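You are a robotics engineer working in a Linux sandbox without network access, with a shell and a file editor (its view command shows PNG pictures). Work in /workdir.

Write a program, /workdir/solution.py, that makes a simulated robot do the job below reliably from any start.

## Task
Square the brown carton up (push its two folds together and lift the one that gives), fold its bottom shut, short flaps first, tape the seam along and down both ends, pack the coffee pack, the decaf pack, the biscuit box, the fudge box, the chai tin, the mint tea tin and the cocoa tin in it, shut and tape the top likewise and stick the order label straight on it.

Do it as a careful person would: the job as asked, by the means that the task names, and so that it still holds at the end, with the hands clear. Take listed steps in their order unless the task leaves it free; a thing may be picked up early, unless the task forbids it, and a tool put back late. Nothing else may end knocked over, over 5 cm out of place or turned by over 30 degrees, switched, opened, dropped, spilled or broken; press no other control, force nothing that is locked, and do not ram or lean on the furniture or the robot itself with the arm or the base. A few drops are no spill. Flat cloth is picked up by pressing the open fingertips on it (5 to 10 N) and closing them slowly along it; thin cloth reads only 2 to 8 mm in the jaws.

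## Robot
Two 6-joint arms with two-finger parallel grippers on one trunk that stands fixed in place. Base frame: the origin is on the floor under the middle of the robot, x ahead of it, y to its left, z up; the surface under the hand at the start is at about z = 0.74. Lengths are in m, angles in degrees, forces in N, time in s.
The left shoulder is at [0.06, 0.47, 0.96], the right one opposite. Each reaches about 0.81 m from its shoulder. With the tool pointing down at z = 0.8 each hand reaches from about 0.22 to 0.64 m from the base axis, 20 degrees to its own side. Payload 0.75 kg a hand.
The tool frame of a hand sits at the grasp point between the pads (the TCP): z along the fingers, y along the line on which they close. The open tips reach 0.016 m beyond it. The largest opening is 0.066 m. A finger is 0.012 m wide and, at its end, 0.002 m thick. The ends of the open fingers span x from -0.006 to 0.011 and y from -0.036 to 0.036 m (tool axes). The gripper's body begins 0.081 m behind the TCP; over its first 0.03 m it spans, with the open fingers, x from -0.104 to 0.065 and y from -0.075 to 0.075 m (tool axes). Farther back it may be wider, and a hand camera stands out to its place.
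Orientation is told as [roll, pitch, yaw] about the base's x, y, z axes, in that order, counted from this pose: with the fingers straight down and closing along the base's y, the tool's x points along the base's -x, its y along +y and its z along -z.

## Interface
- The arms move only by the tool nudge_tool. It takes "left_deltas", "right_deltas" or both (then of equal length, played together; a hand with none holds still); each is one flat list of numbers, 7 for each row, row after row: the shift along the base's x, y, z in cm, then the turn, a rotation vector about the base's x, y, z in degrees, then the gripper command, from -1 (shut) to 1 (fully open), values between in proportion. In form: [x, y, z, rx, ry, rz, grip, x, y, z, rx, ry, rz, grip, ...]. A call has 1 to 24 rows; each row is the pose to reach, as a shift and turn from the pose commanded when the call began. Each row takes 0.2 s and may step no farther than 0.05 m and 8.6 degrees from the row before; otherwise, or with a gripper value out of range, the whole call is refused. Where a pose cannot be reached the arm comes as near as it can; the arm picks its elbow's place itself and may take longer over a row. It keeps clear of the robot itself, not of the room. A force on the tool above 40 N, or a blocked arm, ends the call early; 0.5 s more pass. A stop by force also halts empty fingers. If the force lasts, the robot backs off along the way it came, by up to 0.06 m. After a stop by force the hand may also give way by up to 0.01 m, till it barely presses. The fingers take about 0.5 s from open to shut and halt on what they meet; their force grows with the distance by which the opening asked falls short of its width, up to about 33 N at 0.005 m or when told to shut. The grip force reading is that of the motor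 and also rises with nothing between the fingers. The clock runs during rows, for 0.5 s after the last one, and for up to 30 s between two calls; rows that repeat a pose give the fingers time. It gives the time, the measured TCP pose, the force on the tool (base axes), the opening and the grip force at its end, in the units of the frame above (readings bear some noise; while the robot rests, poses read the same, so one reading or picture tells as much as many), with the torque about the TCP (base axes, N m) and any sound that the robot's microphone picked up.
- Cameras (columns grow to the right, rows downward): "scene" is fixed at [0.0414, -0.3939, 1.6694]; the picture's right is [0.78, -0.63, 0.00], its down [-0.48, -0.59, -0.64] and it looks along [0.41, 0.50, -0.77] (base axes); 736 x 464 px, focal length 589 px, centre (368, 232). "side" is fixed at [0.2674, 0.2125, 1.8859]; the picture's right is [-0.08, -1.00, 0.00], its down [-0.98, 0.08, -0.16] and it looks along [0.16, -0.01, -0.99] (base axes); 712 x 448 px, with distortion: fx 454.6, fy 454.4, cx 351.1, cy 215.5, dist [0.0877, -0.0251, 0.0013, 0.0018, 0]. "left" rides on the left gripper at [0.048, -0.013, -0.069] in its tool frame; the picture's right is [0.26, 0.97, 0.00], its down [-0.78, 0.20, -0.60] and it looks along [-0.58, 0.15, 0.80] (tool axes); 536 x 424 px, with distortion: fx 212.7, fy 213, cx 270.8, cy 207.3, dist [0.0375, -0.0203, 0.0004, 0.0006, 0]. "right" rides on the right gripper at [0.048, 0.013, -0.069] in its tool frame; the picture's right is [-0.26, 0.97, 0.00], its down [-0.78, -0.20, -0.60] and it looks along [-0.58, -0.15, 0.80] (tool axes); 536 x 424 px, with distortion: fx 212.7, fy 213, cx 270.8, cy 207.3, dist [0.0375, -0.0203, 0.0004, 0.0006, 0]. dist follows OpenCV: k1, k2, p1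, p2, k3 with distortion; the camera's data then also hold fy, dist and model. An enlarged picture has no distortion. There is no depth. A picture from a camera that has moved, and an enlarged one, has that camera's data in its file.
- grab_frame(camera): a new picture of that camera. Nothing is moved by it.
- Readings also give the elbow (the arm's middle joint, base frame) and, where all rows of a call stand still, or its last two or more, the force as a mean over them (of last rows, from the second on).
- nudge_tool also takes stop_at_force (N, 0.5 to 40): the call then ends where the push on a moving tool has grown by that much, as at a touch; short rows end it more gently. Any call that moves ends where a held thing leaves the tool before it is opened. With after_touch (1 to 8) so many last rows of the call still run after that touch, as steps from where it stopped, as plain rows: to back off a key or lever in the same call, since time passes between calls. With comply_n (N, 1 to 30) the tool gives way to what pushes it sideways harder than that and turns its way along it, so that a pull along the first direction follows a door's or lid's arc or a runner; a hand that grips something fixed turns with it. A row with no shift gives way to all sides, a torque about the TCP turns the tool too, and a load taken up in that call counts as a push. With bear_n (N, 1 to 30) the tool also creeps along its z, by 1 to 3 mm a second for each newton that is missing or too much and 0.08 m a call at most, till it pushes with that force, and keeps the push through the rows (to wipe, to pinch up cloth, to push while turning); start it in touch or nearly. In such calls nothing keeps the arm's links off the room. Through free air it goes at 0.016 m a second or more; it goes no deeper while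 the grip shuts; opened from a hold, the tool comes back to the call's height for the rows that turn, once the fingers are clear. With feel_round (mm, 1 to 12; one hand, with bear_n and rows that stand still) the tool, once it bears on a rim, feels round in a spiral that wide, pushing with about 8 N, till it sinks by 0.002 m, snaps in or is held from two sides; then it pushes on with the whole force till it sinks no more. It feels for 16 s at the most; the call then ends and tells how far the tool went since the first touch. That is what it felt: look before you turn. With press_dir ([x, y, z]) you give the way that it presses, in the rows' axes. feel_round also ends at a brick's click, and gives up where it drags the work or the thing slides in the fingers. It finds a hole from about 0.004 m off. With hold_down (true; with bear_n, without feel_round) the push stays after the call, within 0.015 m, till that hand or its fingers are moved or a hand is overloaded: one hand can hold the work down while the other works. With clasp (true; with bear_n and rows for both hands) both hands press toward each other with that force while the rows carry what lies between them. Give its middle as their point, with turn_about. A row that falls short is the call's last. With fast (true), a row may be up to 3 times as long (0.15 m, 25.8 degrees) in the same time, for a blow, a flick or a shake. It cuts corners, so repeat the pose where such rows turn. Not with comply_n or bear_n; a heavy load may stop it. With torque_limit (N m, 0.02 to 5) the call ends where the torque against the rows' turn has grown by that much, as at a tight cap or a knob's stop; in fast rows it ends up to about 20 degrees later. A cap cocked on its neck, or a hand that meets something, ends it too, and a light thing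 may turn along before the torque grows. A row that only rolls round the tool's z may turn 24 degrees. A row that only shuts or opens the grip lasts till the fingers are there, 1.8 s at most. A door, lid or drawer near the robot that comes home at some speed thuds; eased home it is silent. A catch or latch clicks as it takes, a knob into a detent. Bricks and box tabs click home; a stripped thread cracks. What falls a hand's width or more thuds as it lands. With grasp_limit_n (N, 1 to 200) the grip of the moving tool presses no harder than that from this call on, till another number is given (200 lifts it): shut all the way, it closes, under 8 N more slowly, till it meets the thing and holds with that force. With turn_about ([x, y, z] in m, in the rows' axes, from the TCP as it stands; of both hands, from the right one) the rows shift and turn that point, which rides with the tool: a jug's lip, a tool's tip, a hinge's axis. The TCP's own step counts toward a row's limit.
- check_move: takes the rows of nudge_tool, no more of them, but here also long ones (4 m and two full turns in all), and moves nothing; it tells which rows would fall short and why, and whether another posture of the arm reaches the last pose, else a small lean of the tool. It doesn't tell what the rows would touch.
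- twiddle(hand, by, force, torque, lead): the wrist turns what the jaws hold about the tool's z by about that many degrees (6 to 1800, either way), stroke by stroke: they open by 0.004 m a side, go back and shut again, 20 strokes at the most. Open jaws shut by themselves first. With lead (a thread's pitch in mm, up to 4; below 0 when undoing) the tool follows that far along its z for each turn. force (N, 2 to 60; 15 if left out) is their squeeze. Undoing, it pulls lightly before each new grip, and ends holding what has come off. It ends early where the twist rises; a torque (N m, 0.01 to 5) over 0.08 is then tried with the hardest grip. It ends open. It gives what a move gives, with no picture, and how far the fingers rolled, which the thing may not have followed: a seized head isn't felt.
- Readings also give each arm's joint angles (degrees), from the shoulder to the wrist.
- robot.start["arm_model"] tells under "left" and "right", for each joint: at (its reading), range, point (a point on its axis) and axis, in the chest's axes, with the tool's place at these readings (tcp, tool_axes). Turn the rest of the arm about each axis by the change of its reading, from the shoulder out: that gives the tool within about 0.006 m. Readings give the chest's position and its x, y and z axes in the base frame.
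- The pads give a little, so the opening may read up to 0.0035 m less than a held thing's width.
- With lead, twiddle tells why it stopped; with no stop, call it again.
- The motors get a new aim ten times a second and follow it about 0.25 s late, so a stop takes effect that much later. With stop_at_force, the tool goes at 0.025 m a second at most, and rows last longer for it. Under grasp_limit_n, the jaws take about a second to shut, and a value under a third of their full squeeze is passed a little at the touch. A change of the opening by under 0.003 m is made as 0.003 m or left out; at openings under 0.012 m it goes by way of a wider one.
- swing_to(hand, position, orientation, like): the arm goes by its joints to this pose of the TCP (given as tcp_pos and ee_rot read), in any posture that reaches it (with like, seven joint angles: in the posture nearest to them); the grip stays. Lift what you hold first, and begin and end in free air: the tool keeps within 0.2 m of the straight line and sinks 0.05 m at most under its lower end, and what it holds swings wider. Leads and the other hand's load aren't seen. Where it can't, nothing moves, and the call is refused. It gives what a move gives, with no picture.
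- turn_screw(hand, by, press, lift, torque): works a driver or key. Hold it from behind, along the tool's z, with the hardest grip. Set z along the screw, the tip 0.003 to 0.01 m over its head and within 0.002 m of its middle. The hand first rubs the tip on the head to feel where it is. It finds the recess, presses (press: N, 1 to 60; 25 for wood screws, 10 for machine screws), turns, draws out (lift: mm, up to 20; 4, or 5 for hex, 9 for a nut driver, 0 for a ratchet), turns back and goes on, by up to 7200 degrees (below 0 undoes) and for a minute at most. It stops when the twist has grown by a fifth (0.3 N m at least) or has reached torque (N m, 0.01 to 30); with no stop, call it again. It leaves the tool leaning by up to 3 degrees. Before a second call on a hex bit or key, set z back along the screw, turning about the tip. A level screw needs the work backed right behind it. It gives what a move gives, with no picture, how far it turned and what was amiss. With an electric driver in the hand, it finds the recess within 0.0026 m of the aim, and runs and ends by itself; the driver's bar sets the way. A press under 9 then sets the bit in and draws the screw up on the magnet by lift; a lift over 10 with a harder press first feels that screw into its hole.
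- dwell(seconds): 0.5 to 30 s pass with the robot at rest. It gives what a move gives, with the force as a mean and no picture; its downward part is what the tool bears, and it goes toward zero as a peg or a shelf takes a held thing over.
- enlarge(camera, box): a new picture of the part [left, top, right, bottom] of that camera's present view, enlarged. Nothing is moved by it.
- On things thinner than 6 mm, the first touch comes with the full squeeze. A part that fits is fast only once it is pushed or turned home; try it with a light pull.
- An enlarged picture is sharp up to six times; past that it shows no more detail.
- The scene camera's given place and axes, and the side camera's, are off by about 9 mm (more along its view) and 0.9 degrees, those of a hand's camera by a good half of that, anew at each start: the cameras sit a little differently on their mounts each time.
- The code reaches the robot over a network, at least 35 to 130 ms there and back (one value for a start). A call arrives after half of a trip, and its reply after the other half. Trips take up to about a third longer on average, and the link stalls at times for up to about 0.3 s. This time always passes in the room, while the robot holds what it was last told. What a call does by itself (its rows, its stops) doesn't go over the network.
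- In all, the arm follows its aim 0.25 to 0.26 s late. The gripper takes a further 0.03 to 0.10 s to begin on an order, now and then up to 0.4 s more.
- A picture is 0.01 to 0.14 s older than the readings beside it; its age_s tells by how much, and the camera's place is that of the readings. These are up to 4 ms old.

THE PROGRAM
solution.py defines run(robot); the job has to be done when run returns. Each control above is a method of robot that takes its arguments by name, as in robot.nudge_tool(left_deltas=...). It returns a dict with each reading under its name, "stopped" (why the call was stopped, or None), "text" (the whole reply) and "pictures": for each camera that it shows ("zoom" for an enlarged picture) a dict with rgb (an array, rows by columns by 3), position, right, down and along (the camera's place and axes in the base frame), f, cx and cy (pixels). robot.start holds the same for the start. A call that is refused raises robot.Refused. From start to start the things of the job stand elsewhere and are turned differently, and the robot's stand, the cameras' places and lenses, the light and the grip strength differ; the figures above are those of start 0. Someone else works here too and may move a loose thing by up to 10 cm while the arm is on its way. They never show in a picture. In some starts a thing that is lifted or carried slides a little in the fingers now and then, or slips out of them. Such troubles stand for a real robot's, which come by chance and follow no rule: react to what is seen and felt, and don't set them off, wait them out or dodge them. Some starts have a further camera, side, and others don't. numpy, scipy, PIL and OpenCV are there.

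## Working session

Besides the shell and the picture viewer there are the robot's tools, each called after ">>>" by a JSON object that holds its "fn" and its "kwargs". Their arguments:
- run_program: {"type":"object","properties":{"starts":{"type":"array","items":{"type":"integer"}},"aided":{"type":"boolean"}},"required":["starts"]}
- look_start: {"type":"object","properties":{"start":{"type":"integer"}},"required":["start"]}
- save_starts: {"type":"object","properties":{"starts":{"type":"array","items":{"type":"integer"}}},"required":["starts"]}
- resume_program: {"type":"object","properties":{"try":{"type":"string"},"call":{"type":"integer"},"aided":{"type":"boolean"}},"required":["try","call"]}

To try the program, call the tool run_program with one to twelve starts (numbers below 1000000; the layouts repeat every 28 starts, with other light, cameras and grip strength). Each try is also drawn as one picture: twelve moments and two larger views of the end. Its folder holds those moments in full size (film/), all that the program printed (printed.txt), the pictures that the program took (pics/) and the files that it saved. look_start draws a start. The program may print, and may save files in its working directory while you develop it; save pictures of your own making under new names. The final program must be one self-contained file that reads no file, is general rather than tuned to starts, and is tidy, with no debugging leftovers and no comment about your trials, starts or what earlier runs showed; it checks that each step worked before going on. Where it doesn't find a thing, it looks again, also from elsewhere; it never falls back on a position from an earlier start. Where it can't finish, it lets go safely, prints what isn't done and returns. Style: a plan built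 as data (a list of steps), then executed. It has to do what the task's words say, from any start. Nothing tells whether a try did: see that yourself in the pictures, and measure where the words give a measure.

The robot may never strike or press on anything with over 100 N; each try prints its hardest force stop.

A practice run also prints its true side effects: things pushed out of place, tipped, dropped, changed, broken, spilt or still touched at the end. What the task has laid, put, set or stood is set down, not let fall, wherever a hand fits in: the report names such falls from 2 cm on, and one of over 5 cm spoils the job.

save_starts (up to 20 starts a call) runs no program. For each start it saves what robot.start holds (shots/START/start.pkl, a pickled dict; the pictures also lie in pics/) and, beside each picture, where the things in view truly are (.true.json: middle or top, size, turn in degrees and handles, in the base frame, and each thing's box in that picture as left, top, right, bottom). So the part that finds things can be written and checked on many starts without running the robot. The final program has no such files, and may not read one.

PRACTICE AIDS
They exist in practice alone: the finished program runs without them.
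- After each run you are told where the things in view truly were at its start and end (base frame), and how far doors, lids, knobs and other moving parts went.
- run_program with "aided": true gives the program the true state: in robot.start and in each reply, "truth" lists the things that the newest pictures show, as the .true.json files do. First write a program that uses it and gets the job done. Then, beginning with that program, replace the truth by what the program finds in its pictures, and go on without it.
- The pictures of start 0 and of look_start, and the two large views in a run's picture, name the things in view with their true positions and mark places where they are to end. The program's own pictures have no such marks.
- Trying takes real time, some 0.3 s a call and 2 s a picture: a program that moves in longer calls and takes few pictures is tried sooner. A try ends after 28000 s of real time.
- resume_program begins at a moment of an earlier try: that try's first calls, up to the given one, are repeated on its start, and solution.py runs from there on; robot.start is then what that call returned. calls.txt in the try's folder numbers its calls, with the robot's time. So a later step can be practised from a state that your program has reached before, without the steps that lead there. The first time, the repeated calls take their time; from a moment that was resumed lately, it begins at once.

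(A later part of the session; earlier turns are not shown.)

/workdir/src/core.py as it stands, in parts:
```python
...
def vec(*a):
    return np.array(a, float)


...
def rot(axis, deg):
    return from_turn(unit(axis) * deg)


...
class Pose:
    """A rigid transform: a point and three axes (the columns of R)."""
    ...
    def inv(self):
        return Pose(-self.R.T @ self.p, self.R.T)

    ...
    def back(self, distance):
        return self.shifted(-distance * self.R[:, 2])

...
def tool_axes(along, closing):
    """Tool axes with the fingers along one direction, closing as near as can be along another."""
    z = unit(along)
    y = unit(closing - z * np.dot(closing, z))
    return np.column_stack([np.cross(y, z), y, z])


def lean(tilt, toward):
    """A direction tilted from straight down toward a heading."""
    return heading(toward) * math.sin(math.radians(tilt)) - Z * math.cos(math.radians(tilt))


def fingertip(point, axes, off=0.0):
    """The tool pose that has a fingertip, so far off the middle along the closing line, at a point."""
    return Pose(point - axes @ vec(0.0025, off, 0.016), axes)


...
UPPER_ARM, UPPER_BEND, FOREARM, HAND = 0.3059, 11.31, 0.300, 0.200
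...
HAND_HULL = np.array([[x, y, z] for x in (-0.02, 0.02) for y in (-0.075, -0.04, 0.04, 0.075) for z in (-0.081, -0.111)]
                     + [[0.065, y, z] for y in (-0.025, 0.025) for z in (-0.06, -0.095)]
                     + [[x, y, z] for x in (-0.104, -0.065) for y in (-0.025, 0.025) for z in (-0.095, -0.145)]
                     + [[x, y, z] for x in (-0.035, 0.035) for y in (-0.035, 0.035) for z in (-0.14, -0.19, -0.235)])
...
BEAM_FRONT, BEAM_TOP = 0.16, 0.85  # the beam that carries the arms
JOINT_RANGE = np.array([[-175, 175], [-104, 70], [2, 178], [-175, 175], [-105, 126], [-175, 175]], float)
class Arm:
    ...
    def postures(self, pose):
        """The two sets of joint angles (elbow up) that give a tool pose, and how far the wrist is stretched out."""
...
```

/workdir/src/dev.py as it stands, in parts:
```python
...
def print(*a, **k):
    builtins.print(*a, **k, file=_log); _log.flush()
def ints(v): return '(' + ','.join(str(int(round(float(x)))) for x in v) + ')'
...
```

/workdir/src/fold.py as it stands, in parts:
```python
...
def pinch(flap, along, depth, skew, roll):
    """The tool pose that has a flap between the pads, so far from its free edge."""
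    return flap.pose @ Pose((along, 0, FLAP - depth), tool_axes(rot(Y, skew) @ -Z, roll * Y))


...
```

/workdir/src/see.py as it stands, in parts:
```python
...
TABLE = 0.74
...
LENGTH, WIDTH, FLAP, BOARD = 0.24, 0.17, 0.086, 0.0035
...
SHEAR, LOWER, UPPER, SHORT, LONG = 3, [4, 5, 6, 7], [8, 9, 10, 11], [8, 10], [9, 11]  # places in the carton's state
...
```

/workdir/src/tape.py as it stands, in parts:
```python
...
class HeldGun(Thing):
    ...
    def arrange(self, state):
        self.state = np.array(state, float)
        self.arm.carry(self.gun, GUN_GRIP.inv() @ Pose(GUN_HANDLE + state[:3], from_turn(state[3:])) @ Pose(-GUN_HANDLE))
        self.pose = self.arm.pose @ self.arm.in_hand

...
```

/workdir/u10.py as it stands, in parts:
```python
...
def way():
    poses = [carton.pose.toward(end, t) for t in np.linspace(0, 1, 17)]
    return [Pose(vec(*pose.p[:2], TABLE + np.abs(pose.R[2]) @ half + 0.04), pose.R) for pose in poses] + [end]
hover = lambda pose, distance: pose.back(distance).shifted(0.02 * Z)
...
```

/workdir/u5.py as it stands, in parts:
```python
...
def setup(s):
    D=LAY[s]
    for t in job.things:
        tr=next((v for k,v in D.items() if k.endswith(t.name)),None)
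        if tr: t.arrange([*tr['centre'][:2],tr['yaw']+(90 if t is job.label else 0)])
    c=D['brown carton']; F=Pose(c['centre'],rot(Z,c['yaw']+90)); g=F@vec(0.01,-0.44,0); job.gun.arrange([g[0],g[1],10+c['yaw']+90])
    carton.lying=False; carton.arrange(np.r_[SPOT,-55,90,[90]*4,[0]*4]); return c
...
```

```bash
cd /workdir; cat >> u10.py <<'EOF'
print()
def why(arm,pose):
    (q,_),span=arm.postures(pose); hull=pose@HAND_HULL
    v={'lo%d'%np.argmin(q-JOINT_RANGE[:,0]):(q-JOINT_RANGE[:,0]).min(),'hi%d'%np.argmin(JOINT_RANGE[:,1]-q):(JOINT_RANGE[:,1]-q).min(),'sing':q[4]-8,'span':(UPPER_ARM+FOREARM-0.003-span)/0.003,'beam':np.maximum(hull[:,0]-BEAM_FRONT,hull[:,2]-BEAM_TOP).min()/0.003}
    k=min(v,key=v.get); return '%s:%d'%(k,v[k])
for s in (2,8):
  c=setup(s); carton.lying=True; carton.arrange(np.r_[c['centre'][:2],c['yaw']+90,90,np.zeros(8)])
  for arm,along,skew,roll in ((R,0,30,-1),(R,0,15,-1),(R,0,0,-1),(R,0.025,45,1),(R,0,30,1),(L,0,30,1),(L,0.025,45,-1)):
    pose=pinch(carton.pieces[LOWER[1]],-arm.side*along,0.012,-arm.side*skew,roll)
    poses=[p@carton.pose.inv()@pose for p in way()]; P=[hover(pose,0.06)]+poses[::2]+[poses[-1],poses[-1].back(0.06)]
    print(s,arm.name[0],along,skew,roll,*[why(arm,p) for p in P], ints(arm.postures(P[1])[0][0]),ints(arm.postures(P[-2])[0][0]))
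EOF
python3 u10.py | tail -14; sed -n '/def stand_up/,/def is_st/p' old/src_0830/fold.py
```

```text
2 r 0 30 -1 beam:3 beam:15 beam:31 sing:26 sing:21 sing:26 span:33 span:22 span:13 span:6 span:11 span:9 (77,26,119,-129,67,64) (38,36,52,24,74,-56)
2 r 0 15 -1 beam:3 beam:13 beam:31 sing:44 sing:42 span:33 span:21 span:10 span:1 span:-5 span:0 span:-5 (81,31,109,-109,74,53) (41,51,21,11,98,-46)
2 r 0 0 -1 beam:3 beam:13 beam:31 span:41 span:31 span:19 span:8 span:-1 span:-10 span:-17 span:-12 span:-20 (83,38,95,-95,84,43) (45,56,12,0,112,-45)
2 r 0.025 45 1 beam:6 lo3:19 lo3:22 sing:12 sing:-3 sing:9 sing:24 sing:37 span:29 span:22 span:27 span:27 (68,21,131,-156,64,-101) (31,28,73,44,61,106)
2 r 0 30 1 beam:3 beam:15 beam:31 sing:26 lo5:-4 hi5:24 span:33 span:22 span:13 span:6 span:11 span:9 (77,26,119,-129,67,-116) (38,36,52,24,74,124)
2 l 0 30 1 beam:3 beam:15 beam:30 sing:30 sing:28 span:27 span:15 span:4 span:-5 span:-13 span:-8 span:-9 (79,31,109,-123,65,57) (45,59,12,21,88,-42)
2 l 0.025 45 -1 beam:5 beam:19 beam:30 sing:14 lo5:1 sing:11 sing:25 span:21 span:12 span:4 span:8 span:12 (72,25,122,-148,61,-107) (40,42,47,37,63,121)
8 r 0 30 -1 beam:3 beam:10 beam:30 sing:34 sing:27 sing:29 span:31 span:22 span:13 span:6 span:11 span:9 (88,33,104,-117,68,53) (38,36,52,24,74,-56)
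8 r 0 15 -1 beam:3 beam:10 beam:31 span:44 span:37 span:28 span:18 span:9 span:1 span:-5 span:0 span:-5 (91,40,91,-101,78,42) (41,51,21,11,98,-46)
8 r 0 0 -1 beam:3 beam:10 span:30 span:28 span:21 span:13 span:5 span:-3 span:-10 span:-17 span:-12 span:-20 (92,48,75,-90,89,33) (45,56,12,0,112,-45)
8 r 0.025 45 1 beam:3 beam:10 beam:29 sing:18 sing:3 sing:8 sing:21 sing:35 span:29 span:22 span:27 span:27 (82,26,120,-140,62,-111) (31,28,73,44,61,106)
8 r 0 30 1 beam:3 beam:10 beam:30 lo5:24 lo5:0 hi5:16 span:31 span:22 span:13 span:6 span:11 span:9 (88,33,104,-117,68,-127) (38,36,52,24,74,124)
8 l 0 30 1 beam:3 beam:10 beam:30 sing:38 sing:31 sing:33 span:25 span:11 span:-1 span:-13 span:-8 span:-9 (90,23,127,-114,77,62) (45,59,12,21,88,-42)
8 l 0.025 45 -1 beam:3 beam:10 beam:29 sing:21 sing:7 sing:10 sing:22 span:29 span:16 span:4 span:8 span:12 (83,16,141,-136,73,-106) (40,42,47,37,63,121)
    def stand_up(self):
        """Stands the tube on the work spot with its bottom flaps up."""
        carton = self.carton
        if not carton.lying:
            return
        end = Pose(vec(*SPOT, TABLE + HINGES[1] + FLAP), np.column_stack([Y, X, -Z]))
        half = vec(LENGTH / 2 + BOARD, WIDTH / 2 + BOARD, HINGES[1] + FLAP)

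        def way():
            poses = [carton.pose.toward(end, t) for t in np.linspace(0, 1, 17)]
            return [Pose(vec(*pose.p[:2], TABLE + np.abs(pose.R[2]) @ half + 0.04), pose.R) for pose in poses] + [end]

        self.carry_by_flap([(skew / 10 + 40 * along, arm, LOWER[1], -arm.side * along, 0.012, -arm.side * skew, roll) for arm in self.arms
                            for along in (0.025, 0.06) for skew in (30, 45, 60, 75) for roll in (1, -1)], way, "stand the carton up")
        carton.lying = False
        carton.arrange(np.r_[SPOT, 90, 90, np.zeros(8)])
        self.watch()

    def shift(self, yaw, lift):
        """Brings the carton onto the work spot at a yaw, by an upright long flap."""
        carton = self.carton
        end = lambda: Pose(vec(*SPOT, carton.pose.p[2]), rot(Z, yaw))
        way = lambda: [carton.pose.toward(end(), t).shifted(lift * Z) for t in np.linspace(0, 1, 7)] + [end()]
        for _ in range(4):
            if np.all(np.array(carton.pose.gap(end())) < (0.015, 5)):
                return
            self.carry_by_flap([(abs(skew) / 20 + abs(carton.state[flap]) / 3, arm, flap, 0, 0.016, skew, roll) for arm in self.arms
                                for flap in LONG for skew in (0, -20, 20, -35, 35) for roll in (1, -1)], way, "move the carton")
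            carton.expect([0, 1, 2], [*SPOT, yaw])
            self.watch()
        raise Failed("the carton doesn't get to the work spot")

    def fold_short(self, most, slants, least):
        """Folds both short flaps in, past level, and holds them there till the creases keep them down."""
        rig, carton = self.rig, self.carton
        if carton.state[SHORT].min() > least:
            return

        def hand(arm, fold, off=0.0):
            top = carton.top.turned(Z, 180 * (carton.state[2] < 0))
            point, normal = on_flap(top, arm.side * X, -0.042 * Y, fold, 0.055, off)
            slant = np.tan(np.radians([np.interp(fold, [0, most], slants), 25]))
            return fingertip(point, top.R @ tool_axes(-vec(arm.side * slant[0], slant[1], 1), X)), normal

        def sweep(folds, force):
            rig.follow({arm: [hand(arm, fold)[0] for fold in folds] for arm in self.arms}, speed=0.08, touching=self.arms,
                       loads={arm: [-force(fold) * hand(arm, fold)[1] for fold in folds] for arm in self.arms})

        first = lambda: min(0, *carton.state[SHORT])
        self.approach(carton, lambda: ({arm: [hand(arm, first(), 0.03)[0].shifted(0.06 * Z)] for arm in self.arms}, None))
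        rig.follow({arm: [arm.aim] * 3 + [hand(arm, first(), 0.014)[0]] for arm in self.arms}, grips=dict.fromkeys(self.arms, -1), grasp_limit_n=200)
        rig.settle(*self.arms, within=0.003)
        sweep(np.linspace(first(), most, 14), lambda fold: np.interp(fold, [0, 70], [0, 6.5]))
        rig.wait(8)
        sweep(np.linspace(most - 15, most / 2, 5), lambda fold: np.interp(fold, [most / 2 + 15, most - 15], [0, 3]))
        rig.follow({arm: [arm.aim.shifted(0.14 * Z)] for arm in self.arms})
        carton.expect(SHORT, 0.61 * most)
        self.watch()
        if carton.state[SHORT].min() <= least:
            raise Failed("a short flap doesn't stay down")

    def trap_short(self):
        """Wedges the springy short flaps down and folds one long flap over them, which then keeps them in."""
        rig, left, right, carton = self.rig, self.left, self.right, self.carton
        if carton.state[LONG[0]] > 30:
            return
        wedge = lambda: carton.top @ fingertip(vec(0.052, 0.015, -0.008), rot(Y, -20) @ tool_axes(lean(12, 90), -X), -0.034)

        def hand(fold):
            pose = max((fingertip(vec(0.097, (WIDTH + BOARD) / 2, 0.055), tool_axes(lean(45, 180), roll * Y)) for roll in (1, -1)), key=lambda p: p.R[2, 0])
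            return carton.top @ pose.turned(X, fold, Y * (WIDTH + BOARD) / 2)

        first = lambda: hand(carton.state[LONG[0]])
        self.approach(carton, lambda: ({left: [wedge().shifted(0.14 * Z)], right: [first().back(0.08), first().back(0.06)]}, None))
        rig.follow({left: [wedge().shifted(0.06 * Z)], right: [first()]}, speed=0.08, grips={right: jaws(0.033)})
        if rig.grip(right, 0, grasp_limit_n=200) < 0.0008:
            raise Failed("the flap isn't between the fingers")
        rig.push(left, wedge(), load=-3 * Z)
        rig.push(right, *map(hand, (10, 20, 30, 45)), load=-4 * Z, spin=25)
        rig.push(left, wedge().shifted(0.14 * Z), wedge().shifted(0.15 * Z + 0.1 * Y), speed=0.12)
        rig.push(right, hand(55), hand(70), load=-4 * Z, spin=25)
        rig.wait(4)
        rig.push(right, hand(55), hand(40), spin=25)
        rig.grip(right, 0.033, hold=2)
        rig.move(right, hand(40).back(0.07))
        carton.expect(LONG[0], 40)
        self.watch()
        if carton.state[LONG[0]] <= 25:
            raise Failed("the long flap doesn't stay over the short ones")

    def fold_long(self):
        """Folds both long flaps shut; the left hand stays on them, a finger on each."""
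        rig, left, right, carton = self.rig, self.left, self.right, self.carton

        def hand(arm, share, off=0.0):
            first = carton.state[LONG[arm is right]]
            fold = max(min(first, 0) + share, min(share, 15) + min(first, 40) - 5)
            point, normal = on_flap(carton.top, arm.side * Y, X * (-0.027 if arm is left else -0.05), min(fold, 90), np.interp(fold, [0, 45], [0.076, 0.064]), off)
            axes = carton.top.R @ tool_axes(lean(45 if arm is left else 52, -90 * arm.side), -X)
            return fingertip(point, axes, -0.033 * (arm is left)), normal * np.clip(0.2 + share / 20, 0, 1)

        self.approach(carton, lambda: ({arm: [hand(arm, 0, 0.04)[0].shifted(0.04 * Z)] for arm in self.arms}, None))
        rig.follow({arm: [arm.aim] * 2 + [hand(arm, 0, 0.014)[0]] for arm in self.arms}, grips={right: -1}, grasp_limit_n=200)
        rig.settle(left, right, within=0.003)
        shares = np.linspace(0, 90 - min(0, *carton.state[LONG]), 10)
        rig.follow({arm: [hand(arm, share)[0] for share in shares] for arm in self.arms}, speed=0.06, touching=self.arms,
                   loads={arm: [-7 * hand(arm, share)[1] for share in shares] for arm in self.arms})
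        pivot = left.aim @ vec(0.0025, -0.033, 0.016)
        way = [left.aim.turned(carton.top.R[:, 1], 7, pivot).turned(Z, turn, pivot) for turn in (0, 13, 26, 38)] + [left.aim.turned(Z, 38, pivot)]
        rig.push(left, *way, load=np.outer([-7, -7, -7, -7, -15], Z), spin=25)
        self.holding = left.aim
        rig.move(right, right.aim.shifted(0.015 * Z), right.aim.back(0.12).shifted(0.03 * Z))
        carton.expect(UPPER, 90)
        self.watch(right)
        if carton.state[LONG].min() < 80:
            raise Failed("a long flap isn't held down")

    def turn_over(self):
        """Takes the carton between two fingertips below its middle, so that it swings over as it is lifted, and sets it down."""
        rig, carton = self.rig, self.carton
        if carton.state[LOWER].min() > 80:
            return

        def hand(arm, x, height, roll, off=0.0):
            along = lean(79, -90 * arm.side)
            axes = tool_axes(along, rot(along, roll * arm.side) @ (-arm.side * X))
            return carton.pose @ fingertip(vec(x, arm.side * (WIDTH / 2 + BOARD + off), TABLE + height - carton.pose.p[2]), axes)

        def go(*way, force=6.0, **options):
            rig.follow({arm: [hand(arm, *point) for point in way] for arm in self.arms}, speed=0.1, touching=self.arms,
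                       loads={arm: -arm.side * force * carton.pose.R[:, 1] for arm in self.arms}, **options)

        self.approach(carton, lambda: ({arm: [hand(arm, 0.012, 0.15, 55, 0.06)] for arm in self.arms}, None))
        rig.follow({arm: [arm.aim] * 3 + [hand(arm, 0.012, 0.101, 55, 0.012)] for arm in self.arms}, grips=dict.fromkeys(self.arms, -1), grasp_limit_n=200)
        rig.settle(*self.arms)
        go((0.012, 0.101, 55), hold=1)
        go((0.012, 0.21, 55))
        go((0.027, 0.21, 125), (0.042, 0.21, 170))
        go((0.042, 0.15, 170), hold=4)
        go((0.002, 0.12, 170), (-0.018, 0.0905, 170))
        go((-0.018, 0.0905, 170, 0.005), (-0.018, 0.11, 170, 0.04), (-0.018, 0.16, 170, 0.06), force=0.0)
        carton.expect(LOWER + UPPER, [90] * 4 + [0] * 4)
        if self.taped_share(self.watch()) > 0.5:
            carton.expect(LOWER + UPPER, [0] * 4 + [90] * 4)
            raise Failed("the carton didn't turn over")

    def taped_share(self, views):
        """The share of the upper seam that shows tape."""
        seam = self.carton.top @ np.array([[x, 0, BOARD / 2] for x in np.linspace(-0.11, 0.11, 23)])
        return float(np.mean(np.any([view.sees(seam) & view.at(TAPE.mask(view), view.project(seam)) for view in views], 0)))
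```

```bash
cd /workdir; cat >> off.py <<'EOF'
def why(arm,pose):
    (q,_),span=arm.postures(pose); hull=pose@HAND_HULL
    v={'lo%d'%np.argmin(q-JOINT_RANGE[:,0]):(q-JOINT_RANGE[:,0]).min(),'hi%d'%np.argmin(JOINT_RANGE[:,1]-q):(JOINT_RANGE[:,1]-q).min(),'sing':q[4]-8,'span':(UPPER_ARM+FOREARM-0.003-span)/0.003,'beam':np.maximum(hull[:,0]-BEAM_FRONT,hull[:,2]-BEAM_TOP).min()/0.003}
    k=min(v,key=v.get); return '%s:%d'%(k,v[k])
EOF
cat > u10.py <<'EOF'
from u5 import *
for s in (0,2,3,4,5,8,11,12):
    c=setup(s); B=Pose(vec(*c['centre'][:2],TABLE),rot(Z,c['yaw']+90))
    def straddle(shear, forward):
        fold = vec(0, -0.117, 0.0065) - WIDTH * rot(X, -shear) @ Y
        return B @ fingertip(fold, rot(X, np.interp(shear, [10, 90], [15, 40])) @ tool_axes(lean(forward, 0), Y), -0.033)
    print(s,*['|%d '%f+','.join(why(R,straddle(k,f)) for k in (2,30,60,90,133)) for f in (0,8,15,22)])
EOF
python3 u10.py; grep -h -A3 "STEP 2.0" runs/124_start[012]/log.txt runs/113*/log.txt | grep watch | cut -c1-120
```

```text
0 |0 hi1:29,hi1:37,span:29,span:18,span:-5 |8 sing:26,sing:33,span:37,span:25,span:0 |15 sing:16,sing:23,sing:28,sing:26,span:4 |22 sing:8,sing:15,sing:19,sing:18,span:8
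2 |0 sing:32,sing:42,sing:48,span:45,span:27 |8 sing:20,sing:31,sing:37,sing:35,sing:29 |15 sing:10,sing:21,sing:27,sing:25,sing:19 |22 sing:0,sing:10,sing:17,sing:14,sing:9
3 |0 sing:22,sing:34,sing:41,sing:38,sing:30 |8 sing:11,sing:24,sing:30,sing:27,sing:18 |15 sing:0,sing:14,sing:20,sing:17,sing:9 |22 sing:-4,sing:3,sing:10,sing:6,sing:1
4 |0 sing:27,sing:40,sing:47,sing:45,sing:35 |8 sing:16,sing:29,sing:37,sing:34,sing:23 |15 sing:6,sing:20,sing:27,sing:24,sing:13 |22 sing:0,sing:10,sing:17,sing:14,sing:3
5 |0 hi1:25,span:30,span:26,span:23,span:15 |8 hi1:30,hi1:38,span:35,span:32,span:24 |15 sing:26,sing:37,sing:44,span:40,span:32 |22 sing:15,sing:26,sing:33,sing:32,sing:22
8 |0 sing:27,sing:36,sing:41,sing:39,span:24 |8 sing:15,sing:25,sing:30,sing:28,sing:25 |15 sing:5,sing:16,sing:21,sing:18,sing:17 |22 sing:-2,sing:6,sing:12,sing:9,sing:10
11 |0 sing:33,sing:44,sing:51,sing:49,span:38 |8 sing:21,sing:33,sing:40,sing:38,sing:29 |15 sing:11,sing:23,sing:31,sing:29,sing:18 |22 sing:1,sing:13,sing:21,sing:18,sing:8
12 |0 sing:30,sing:41,sing:48,sing:46,sing:37 |8 sing:18,sing:30,sing:37,sing:35,sing:26 |15 sing:8,sing:20,sing:28,sing:25,sing:16 |22 sing:-1,sing:10,sing:17,sing:15,sing:6
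   watch t=89 m0.99 q0.81 n2 est (448,87,829) y-0 sh92 U(0,0,0,0) | err(-7,0,0) 0.0 up(10,0,0) phi92 
   watch t=109 m0.98 q0.91 n2 est (397,-31,877) y93 sh92 U(4,0,3,1) | err(-6,-1,1) 0.2 up(0,0,-10) phi87 
   watch t=85 m0.99 q0.80 n2 est (413,13,829) y9 sh92 U(0,0,0,0) | err(0,1,0) -0.2 up(10,2,0) phi92 
   watch t=102 m0.98 q0.93 n2 est (394,-58,877) y88 sh93 U(1,2,4,2) | err(0,1,1) 0.1 up(0,0,-10) phi87 
   watch t=88 m0.98 q0.82 n2 est (435,-35,829) y-0 sh92 U(0,0,0,0) | err(-4,0,0) 0.4 up(10,0,0) phi92 
   watch t=105 m0.98 q0.93 n2 est (410,-12,877) y104 sh99 U(4,0,4,1) | err(-4,0,1) -0.0 up(0,0,-10) phi80 
   watch t=116 m0.99 q0.93 n2 est (389,-40,877) y91 sh92 U(0,0,-1,1) | err(-6,0,1) 0.3 up(0,0,-10) phi88 
   watch t=116 m0.99 q0.85 n2 est (388,-42,877) y90 sh91 U(4,1,2,0) | err(-12,0,1) 0.8 up(0,0,-10) phi89 
```

```bash
cd /workdir; ls; wc -l src/*.py; cat build.sh; cat src/opts.py; cat src/dev.py
```

```text
__pycache__
build.sh
cal
calib1.py
ed.py
lay.pkl
logs.sh
mont.py
off.py
old
pics
runs
shots
show.sh
solution.py
src
start0
states
t1.py
t10.py
t11.py
t12.py
t13.py
t14.py
t15.py
t16.py
t17.py
t18.py
t19.py
t2.py
t20.py
t21.py
t22.py
t23.py
t24.py
t25.py
t26.py
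t27.py
t28.py
t3.py
t4.py
t5.py
t6.py
t7.py
t8.py
t9.py
tools.py
truecal.pkl
u1.py
u10.py
u2.py
u3.py
u4.py
u5.py
u6.py
u7.py
u8.py
u9.py
uv.py
v
    83 src/calib.py
   244 src/core.py
   199 src/dev.py
   243 src/fold.py
   210 src/job.py
    69 src/label.py
     1 src/opts.py
   221 src/pack.py
    79 src/plan.py
   197 src/rig.py
   436 src/see.py
   143 src/tape.py
  2125 total
#!/bin/bash
# build.sh [final] : concatenates the sources into solution.py
cd /workdir; F="core see calib rig job fold tape pack label plan"; [ "$1" != final ] && F="$F dev opts"
for f in $F; do [ -f src/$f.py ] && { cat src/$f.py; echo; echo; }; done | sed -e :a -e '/^\n*$/{$d;N;ba' -e '}' > solution.py; python3 -m py_compile solution.py
STOP=(4,0); MOST_FAILS=0; D["verbose"]=0; D["trace"]=3; D["snaps"]=1
# ================================================================ DEV
import time, pickle, builtins, os, glob, traceback
from PIL import Image
np.set_printoptions(precision=4, suppress=True, linewidth=200)
_log = open('log.txt', 'w')
def print(*a, **k):
    builtins.print(*a, **k, file=_log); _log.flush()
def ints(v): return '(' + ','.join(str(int(round(float(x)))) for x in v) + ')'
class Quit(Exception): pass
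D = dict(truth={}, n=0, job=None, verbose=False)
def now(): return D['job'].rig.reply.get('time', -1)
def st(tag='', who='lr'):
    s = '   %s t=%.1f' % (tag, now())
    for a in D['job'].arms:
        if a.name[0] in who: s += ' | %s p%s e%s r%.1f F%s o%.1f' % (a.name[0], ints(1000*a.pose.p), ints(1000*(a.pose.p - a.aim.p)), a.pose.gap(a.aim)[1], ints(a.force), 1000*a.opening)
    print(s)
class Spy:
    def __init__(self, robot): self.robot, self.start, self.Refused = robot, robot.start, robot.Refused
    def __getattr__(self, k): return getattr(self.robot, k)
    def grab_frame(self, camera):
        r = self.robot.grab_frame(camera=camera); D['truth'] = {t['name']: t for t in r.get('truth') or []}; D.setdefault('all', {}).update(D['truth']); D['shot'] = r
        return r
def snap(cam='scene', name=None, at=None, size=0.45):
    robot = D['job'].rig.robot; r = robot.grab_frame(cam); p = r['pictures'][cam]
    if at is not None:
        v = View(p); c = v.project(at)[0]; h = size / 2 * v.K[0, 0] / norm(v.pose.p - at); H, W = v.rgb.shape[:2]
        p = robot.enlarge(camera=cam, box=[int(b) for b in (max(0, c[0] - h * 1.5), max(0, c[1] - h), min(W, c[0] + h * 1.5), min(H, c[1] + h))])['pictures']['zoom']
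    Image.fromarray(p['rgb']).save('%s.png' % (name or 's%04d' % now()))
def true_box(T=None):
    from scipy.optimize import least_squares
    T={k.replace('brown carton ',''):t for k,t in (T or D['truth']).items() if 'pivot' in t}
    if len(T)<2: return None
    phi=[t['now'] if k!='back wall' else 180-t['now'] for k,t in T.items() if 'wall' in k]
    def model(phi):
        c,s=math.cos(math.radians(phi)),math.sin(math.radians(phi)); u=vec(-c,s,0); n=vec(s,c,0); m={}
        for e,sg in (('bottom',-1),('top',1)):
            m['front %s flap'%e]=(-0.085*u+vec(0,-0.00175,0.051*sg),-sg*X); m['back %s flap'%e]=(0.085*u+vec(0,0.00175,0.051*sg),sg*X)
            m['right %s flap'%e]=(-0.12*X-0.00175*n+0.047*sg*Z,sg*u); m['left %s flap'%e]=(0.12*X+0.00175*n+0.047*sg*Z,-sg*u)
        m['right wall']=(-0.12*X-0.085*u,-Z); m['back wall']=(-0.12*X+0.085*u,-Z); m['left wall']=(0.12*X+0.085*u,-Z)
        return m
    def res(x):
        P=Pose(x[:3],from_turn(x[3:6])); m=model(x[6])
        return np.concatenate([np.r_[P@m[k][0]-t['pivot'],0.05*(P.R@m[k][1]-t['axis'])] for k,t in T.items()]+[[(x[6]-p)*0.01 for p in phi],[(x[6]-90)*1e-5]])
    best=None
    for r in ([70,70,70],[0,0,0],[170,0,0],[0,170,0],[0,0,170],[120,120,0]):
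        b=least_squares(res,np.r_[0.45,0,0.85,r,90]); best=b if best is None or b.cost<best.cost else best
        if best.cost<1e-5: break
    x=best.x
    return Pose(x[:3],from_turn(x[3:6])),x[6],{k.replace(' bottom flap','B').replace(' top flap','T'):round(t['now']) for k,t in T.items() if 'flap' in k}
def box_line(T=None):
    c=D['job'].carton; b=true_box(T); s='est %s y%.0f sh%.0f U%s'%(ints(1000*c.pose.p),c.state[2],c.state[3],ints(c.state[8:]))
    if b:
        B,phi,fl=b; hd=lambda P: math.degrees(math.atan2(P.R[1,0],P.R[0,0]))
        s+=' | err%s %.1f up%s phi%.0f '%(ints(1000*(c.pose.p-B.p)),wrap(hd(c.pose)-hd(B),180),ints(10*B.R[:,2]),phi)+' '.join(sorted('%s%s=%d'%(k[0],k[-1],v) for k,v in fl.items() if abs(v)>2))
    return s
def thing_line(t):
    tr=next((v for k,v in D.get('all',{}).items() if k.endswith(t.name)),None)
    if t.pose is None: return t.name[:4]+' none'
    return '%s%s'%(t.name[:4],ints([*(1000*(t.state[:2]-tr['centre'][:2])),wrap(t.state[2]-tr['yaw'],t.period)])+('T%d'%tr['tilt'] if tr.get('tilt',0)>3 else '') if tr else '?')
def keep(views, tag):
    D['n'] += 1
    job=D['job']
    pickle.dump(dict(views=[dict(jpg=cv2.imencode('.png',v.rgb)[1],pose=(v.pose.p,v.pose.R),K=v.K,dist=v.dist,arm=v.arm.name,grey=v.arm.grey,clear=np.packbits(v.clear),tool=(v.arm.pose.p,v.arm.pose.R)) for v in views],
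        carton=(job.carton.state,job.carton.lying),things={t.name:t.state for t in job.things},truth=D.get('all'),fresh=D['truth']),open('v%04d_%s.pkl'%(now(),tag),'wb'))
def wrapm(cls, name, after=None, before=None):
    if not hasattr(cls,name): return
    f=getattr(cls,name)
    def g(self,*a,**k):
        if before: before(self,*a,**k)
        r=f(self,*a,**k)
        if after: after(self,r,*a,**k)
        return r
    g.__name__=name; setattr(cls,name,g)
_refine,_match=refine,match
def refine(views,thing,*a,**k):
    r=_refine(views,thing,*a,**k); D['q']=r; D['views']=views; return r
def match(views,thing,*a,**k):
    before=thing.state; r=_match(views,thing,*a,**k); D['m']=r; D['views']=views; D['moved']=thing.state-before; return r
_look=Rig.look
def _look2(self,arm):
    v=_look(self,arm); D.setdefault('recent',[]).append(D['truth']); return v
Rig.look=_look2
def merged(n):
    T={}
    for t in D['recent'][-n:]: T.update(t)
    return T
wrapm(Eyes,'watch',lambda j,r,*a:(print('   watch t=%.0f m%.2f q%.2f n%d'%(now(),D['m'],D['q'],len(r)),box_line(merged(len(a) or 2))),keep(r,'watch')))
def _conf(j,r,t,views):
    if t is j.carton:
        if not r or D['verbose']: print('   confirm',r,'m%.2f'%D['m'],ints(D['moved'][:3]*vec(1000,1000,1)),box_line(merged(len(views))))
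    else: print('   confirm',r,'q%.2f'%D['q'],thing_line(t))
    keep(views,'confirm')
wrapm(Eyes,'confirm',_conf)
wrapm(Eyes,'pick_out',lambda j,r,t,v,a:(print('   pick_out',r,'q%.2f'%D.get('q',0),thing_line(t)),len(v)<5 and keep(v,'pick')))
wrapm(Eyes,'survey',lambda j,r:print('   ',*[thing_line(t) for t in j.things],box_line(D['all'])))
def gun_line(job):
    t=D['truth'].get('red tape gun'); h=job.held; h.arrange(h.state); P=h.pose@Pose((0,0,0.029))
    return 'gun %s %s '%(ints(1000*h.state[:3]),np.round(h.state[3:],1))+(t and 'err %s yaw %.1f tilt %.1f'%(ints(1000*job.carton.top.R.T@(P.p-t['centre'])),wrap(math.degrees(math.atan2(P.R[1,0],P.R[0,0]))-t['yaw']),math.degrees(math.acos(P.R[2,2]))-t['tilt']) or '')
wrapm(Taper,'tape',lambda j,r,*a:D.update(taping=0),lambda j,*a:D.update(taping=1))
def _cg(j,r):
    q=_refine(D['views'],j.held,(0.01,0.001,0.005,1.5,8,2)); print('   check t=%.0f q%.2f'%(now(),q),gun_line(j)); keep(D['views'],'gun')
wrapm(Taper,'check_gun',_cg)
def roller_line(j):
    R,T=j.right,j.carton.top; P=T.inv()@R.pose@R.in_hand
    return 'roller %s tilt %.1f skew %.1f pitch %.0f F%s load %.1f o%.1f left %s'%(ints(1000*(P@j.gun.contact)),math.degrees(P.R[2,2]),math.degrees(P.R[0,2]),math.degrees(math.asin(-P.R[2,0])),ints(T.R.T@R.felt()),norm(R.load),1000*R.opening,ints(1000*(j.left.pose.p-j.left.aim.p)))
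_take = Rig.take
def _take2(self, reply):
    extra = [l for l in reply['text'].split('\n') if not l.startswith(('time:', 'left_', 'right_', 'chest')) and 'joints allow' not in l and 'stops so far' not in l and l!='heard: rip']
    if extra: print('  >> t=%.1f' % reply.get('time', -1), ' / '.join(extra)[:170])
    _take(self, reply)
    if D['verbose']>1: st()
    if D['verbose'] and D.get('taping'): print('     t=%.1f'%now(),roller_line(D['job']),'rip' if 'rip' in reply['text'] else '')
Rig.take = _take2
def flat(v):
    return ('Pose',v.p,v.R) if isinstance(v,Pose) else v
def unflat(v):
    return Pose(v[1],v[2]) if isinstance(v,tuple) and len(v)==3 and isinstance(v[0],str) and v[0]=='Pose' else v
def plain(o): return {k:flat(v) for k,v in vars(o).items() if isinstance(v,(Pose,np.ndarray,int,float,bool,str,type(None),np.floating,np.bool_))}
def save(job,where):
    d=dict(where=where,job=plain(job),arms=[plain(a) for a in job.arms],things=[plain(t) for t in job.things],carton=plain(job.carton),truth=D.get('all'),held=job.held.state if job.right.holds is job.gun else None,holds=[a.holds and a.holds.name for a in job.arms])
    pickle.dump(d,open('/workdir/states/%s_%07.1f.pkl'%(os.getpid(),now()),'wb'))
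def restore(job):
    t=job.rig.robot.start['time']; best=None
    if t<1: return (0,0)
    for f in sorted(glob.glob('/workdir/states/*.pkl'),key=os.path.getmtime):
        dt=t-float(f.split('_')[-1][:-4])
        if -25<dt<25:
            d=pickle.load(open(f,'rb')); e=sum(np.abs(s['joints']-a.joints).sum() for s,a in zip(d['arms'],job.arms))+0.02*abs(dt)
            if best is None or e<=best[0]+0.01: best=(e,d)
    print('resume',best and (round(best[0],2),best[1]['where']))
    d=best[1]; D['all']=d['truth'] or {}
    for o,s in zip([job,job.carton,*job.arms,*job.things],[d['job'],d['carton'],*d['arms'],*d['things']]): vars(o).update({k:unflat(v) for k,v in s.items() if o not in job.things or k in ('state','pose','on_table')})
    job.carton.arrange(job.carton.state)
    for a in job.arms: a.read(job.rig.reply)
    for a,n in zip(job.arms,d.get('holds',[None,None])): a.carry(n and next(t for t in job.things if t.name==n),a.in_hand)
    if job.gun_home is None: job.gun_home=job.gun.state
    if d.get('held') is not None: job.held=HeldGun(job.gun,job.right); job.held.arrange(d['held'])
    return d['where']
def good_line(job,t):
    tr=D['truth'].get(t.name); T=job.carton.top; b=true_box(); T=T.shifted(b[0].p-job.carton.pose.p) if b else T
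    return tr and 'at%s yaw %d tilt %d'%(ints(1000*(T.inv()@vec(*tr['centre']))),wrap(tr['yaw']-job.carton.state[2],t.period),tr['tilt'])
_search=search
def search(*a):
    D['search']=r=_search(*a); D['views']=a[0]; return r
wrapm(Packer,'sees_inside',lambda j,r,t:(print('   inside',r,'fit %.2f'%D['search'][1],good_line(j,t)),keep(D['views'],'packed')))
wrapm(Packer,'turn',lambda j,r,t:print('   turned t=%.0f'%now(),ints(t.state*vec(1000,1000,1))),lambda j,t:print('   turn',t.name,ints(t.state*vec(1000,1000,1))))
wrapm(Packer,'lift',lambda j,a,t,c:print('   lifted %s t=%.0f %s g%s z%s o%.1f'%(t.name,now(),a.name,ints(1000*a.in_hand.inv().p),ints(100*a.in_hand.inv().R[:,2]),1000*a.opening)))
wrapm(Packer,'spare_place',lambda j,r,a,b:print('   spare place',a.holds.name,ints(a.holds.state*vec(1000,1000,1))))
wrapm(Eyes,'set_down',lambda j,r,a,*b,**k:st('set down',a.name[0]))
_share=taped_share
def taped_share(views,*a):
    r=_share(views,*a); print('   taped share %.2f'%r); keep(views,'tape'); return r
def label_line(job):
    tr=D['truth'].get('order label'); return tr and 'label at%s yaw %.1f tilt %d'%(ints(1000*(job.carton.top.inv()@vec(*tr['centre']))),wrap(tr['yaw']+90-job.carton.state[2],180),tr['tilt'])
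wrapm(Labeller,'is_labelled',lambda j,r:print('   labelled',r,label_line(j),box_line()))
_play=Rig.play
def _play2(self,rows,touching=(),**o):
    n=D.get('trace')
    if not n or not touching: return _play(self,rows,touching,**o)
    for k in range(0,len(next(iter(rows.values()))),n):
        _play(self,{a:r[k:k+n] for a,r in rows.items()},touching,**o); self.robot.grab_frame('scene'); b=true_box()
        s='   t=%.1f'%now()
        for a in touching: s+=' %s tip%s e%s F%s'%(a.name[0],ints(1000*(a.pose@vec(0.0025,0,0.016))),ints(1000*(a.pose.p-a.aim.p)),ints(a.felt()))
        print(s,b and 'box%s x%s phi%.0f %s'%(ints(1000*b[0].p),ints(100*b[0].R[:,0]),b[1],' '.join('%s%s=%d'%(k[0],k[-1],v) for k,v in b[2].items() if abs(v)>2)))
        if D.get('snaps'): snap('scene',None,D['job'].carton.pose.p,0.4)
Rig.play=_play2
wrapm(Job,'recover',lambda j,r:(D.update(recovered=True),print('   recovered t=%.0f'%now())))
def run(robot):
    job=D['job']=Job(Spy(robot)); first=restore(job); t0=time.time(); first=globals().get('FIRST') or first
    def failed(e):
        st('FAILED'); snap('scene',None,job.carton.pose.p if job.carton.pose else vec(0.4,0,0.8),0.6); job.carton.pose and print('   ',box_line())
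        if 'views' in D: keep(D['views'],'fail')
        D['fails']=D.get('fails',0)+1
        if D['fails']>MOST_FAILS: print('quit:',e); raise Quit()
    def logged(i,j,step,check=False):
        def f(job,*a):
            if D.get('skip',0)>j and not check: return
            D['skip']=0
            if STOP and (i,j)>=STOP: save(job,(i,j)); print('STEP %d.%d stop t=%.1f'%(i,j,now())); snap('scene','end',job.carton.pose.p); raise Quit()
            save(job,(i,j))
            if not check: print('STEP %d.%d %s %s t=%.1f'%(i,j,step.__name__,a[0] if a else '',now()))
            try: r=step(job,*a)
            except Failed as e: failed(e); raise
            if check and not r:
                print('STEP %d.%d check false t=%.1f'%(i,j,now()))
                if not D.get('recovered'): failed('check')
            D['recovered']=False
            return r
        return f
    try:
        D['skip']=first[1]
        if 'experiment' in globals(): return experiment(job)
        for i,(name,steps,check) in enumerate(PLAN):
            own=lambda j,s,c=False:(logged(i,j,getattr(Job,s[0].__name__),c),*s[1:])
            if i>=first[0] and not do_stage(job,name,[own(j,s) for j,s in enumerate(steps)],own(len(steps),check,True)): print('NOT DONE',name); job.let_go(); break
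        else:
            print('ALL DONE t=%.0f real %.0f'%(now(),time.time()-t0)); save(job,(len(PLAN),0)); snap('scene','end',job.carton.pose.p)
    except Quit: pass
    except Exception: print(traceback.format_exc())
```

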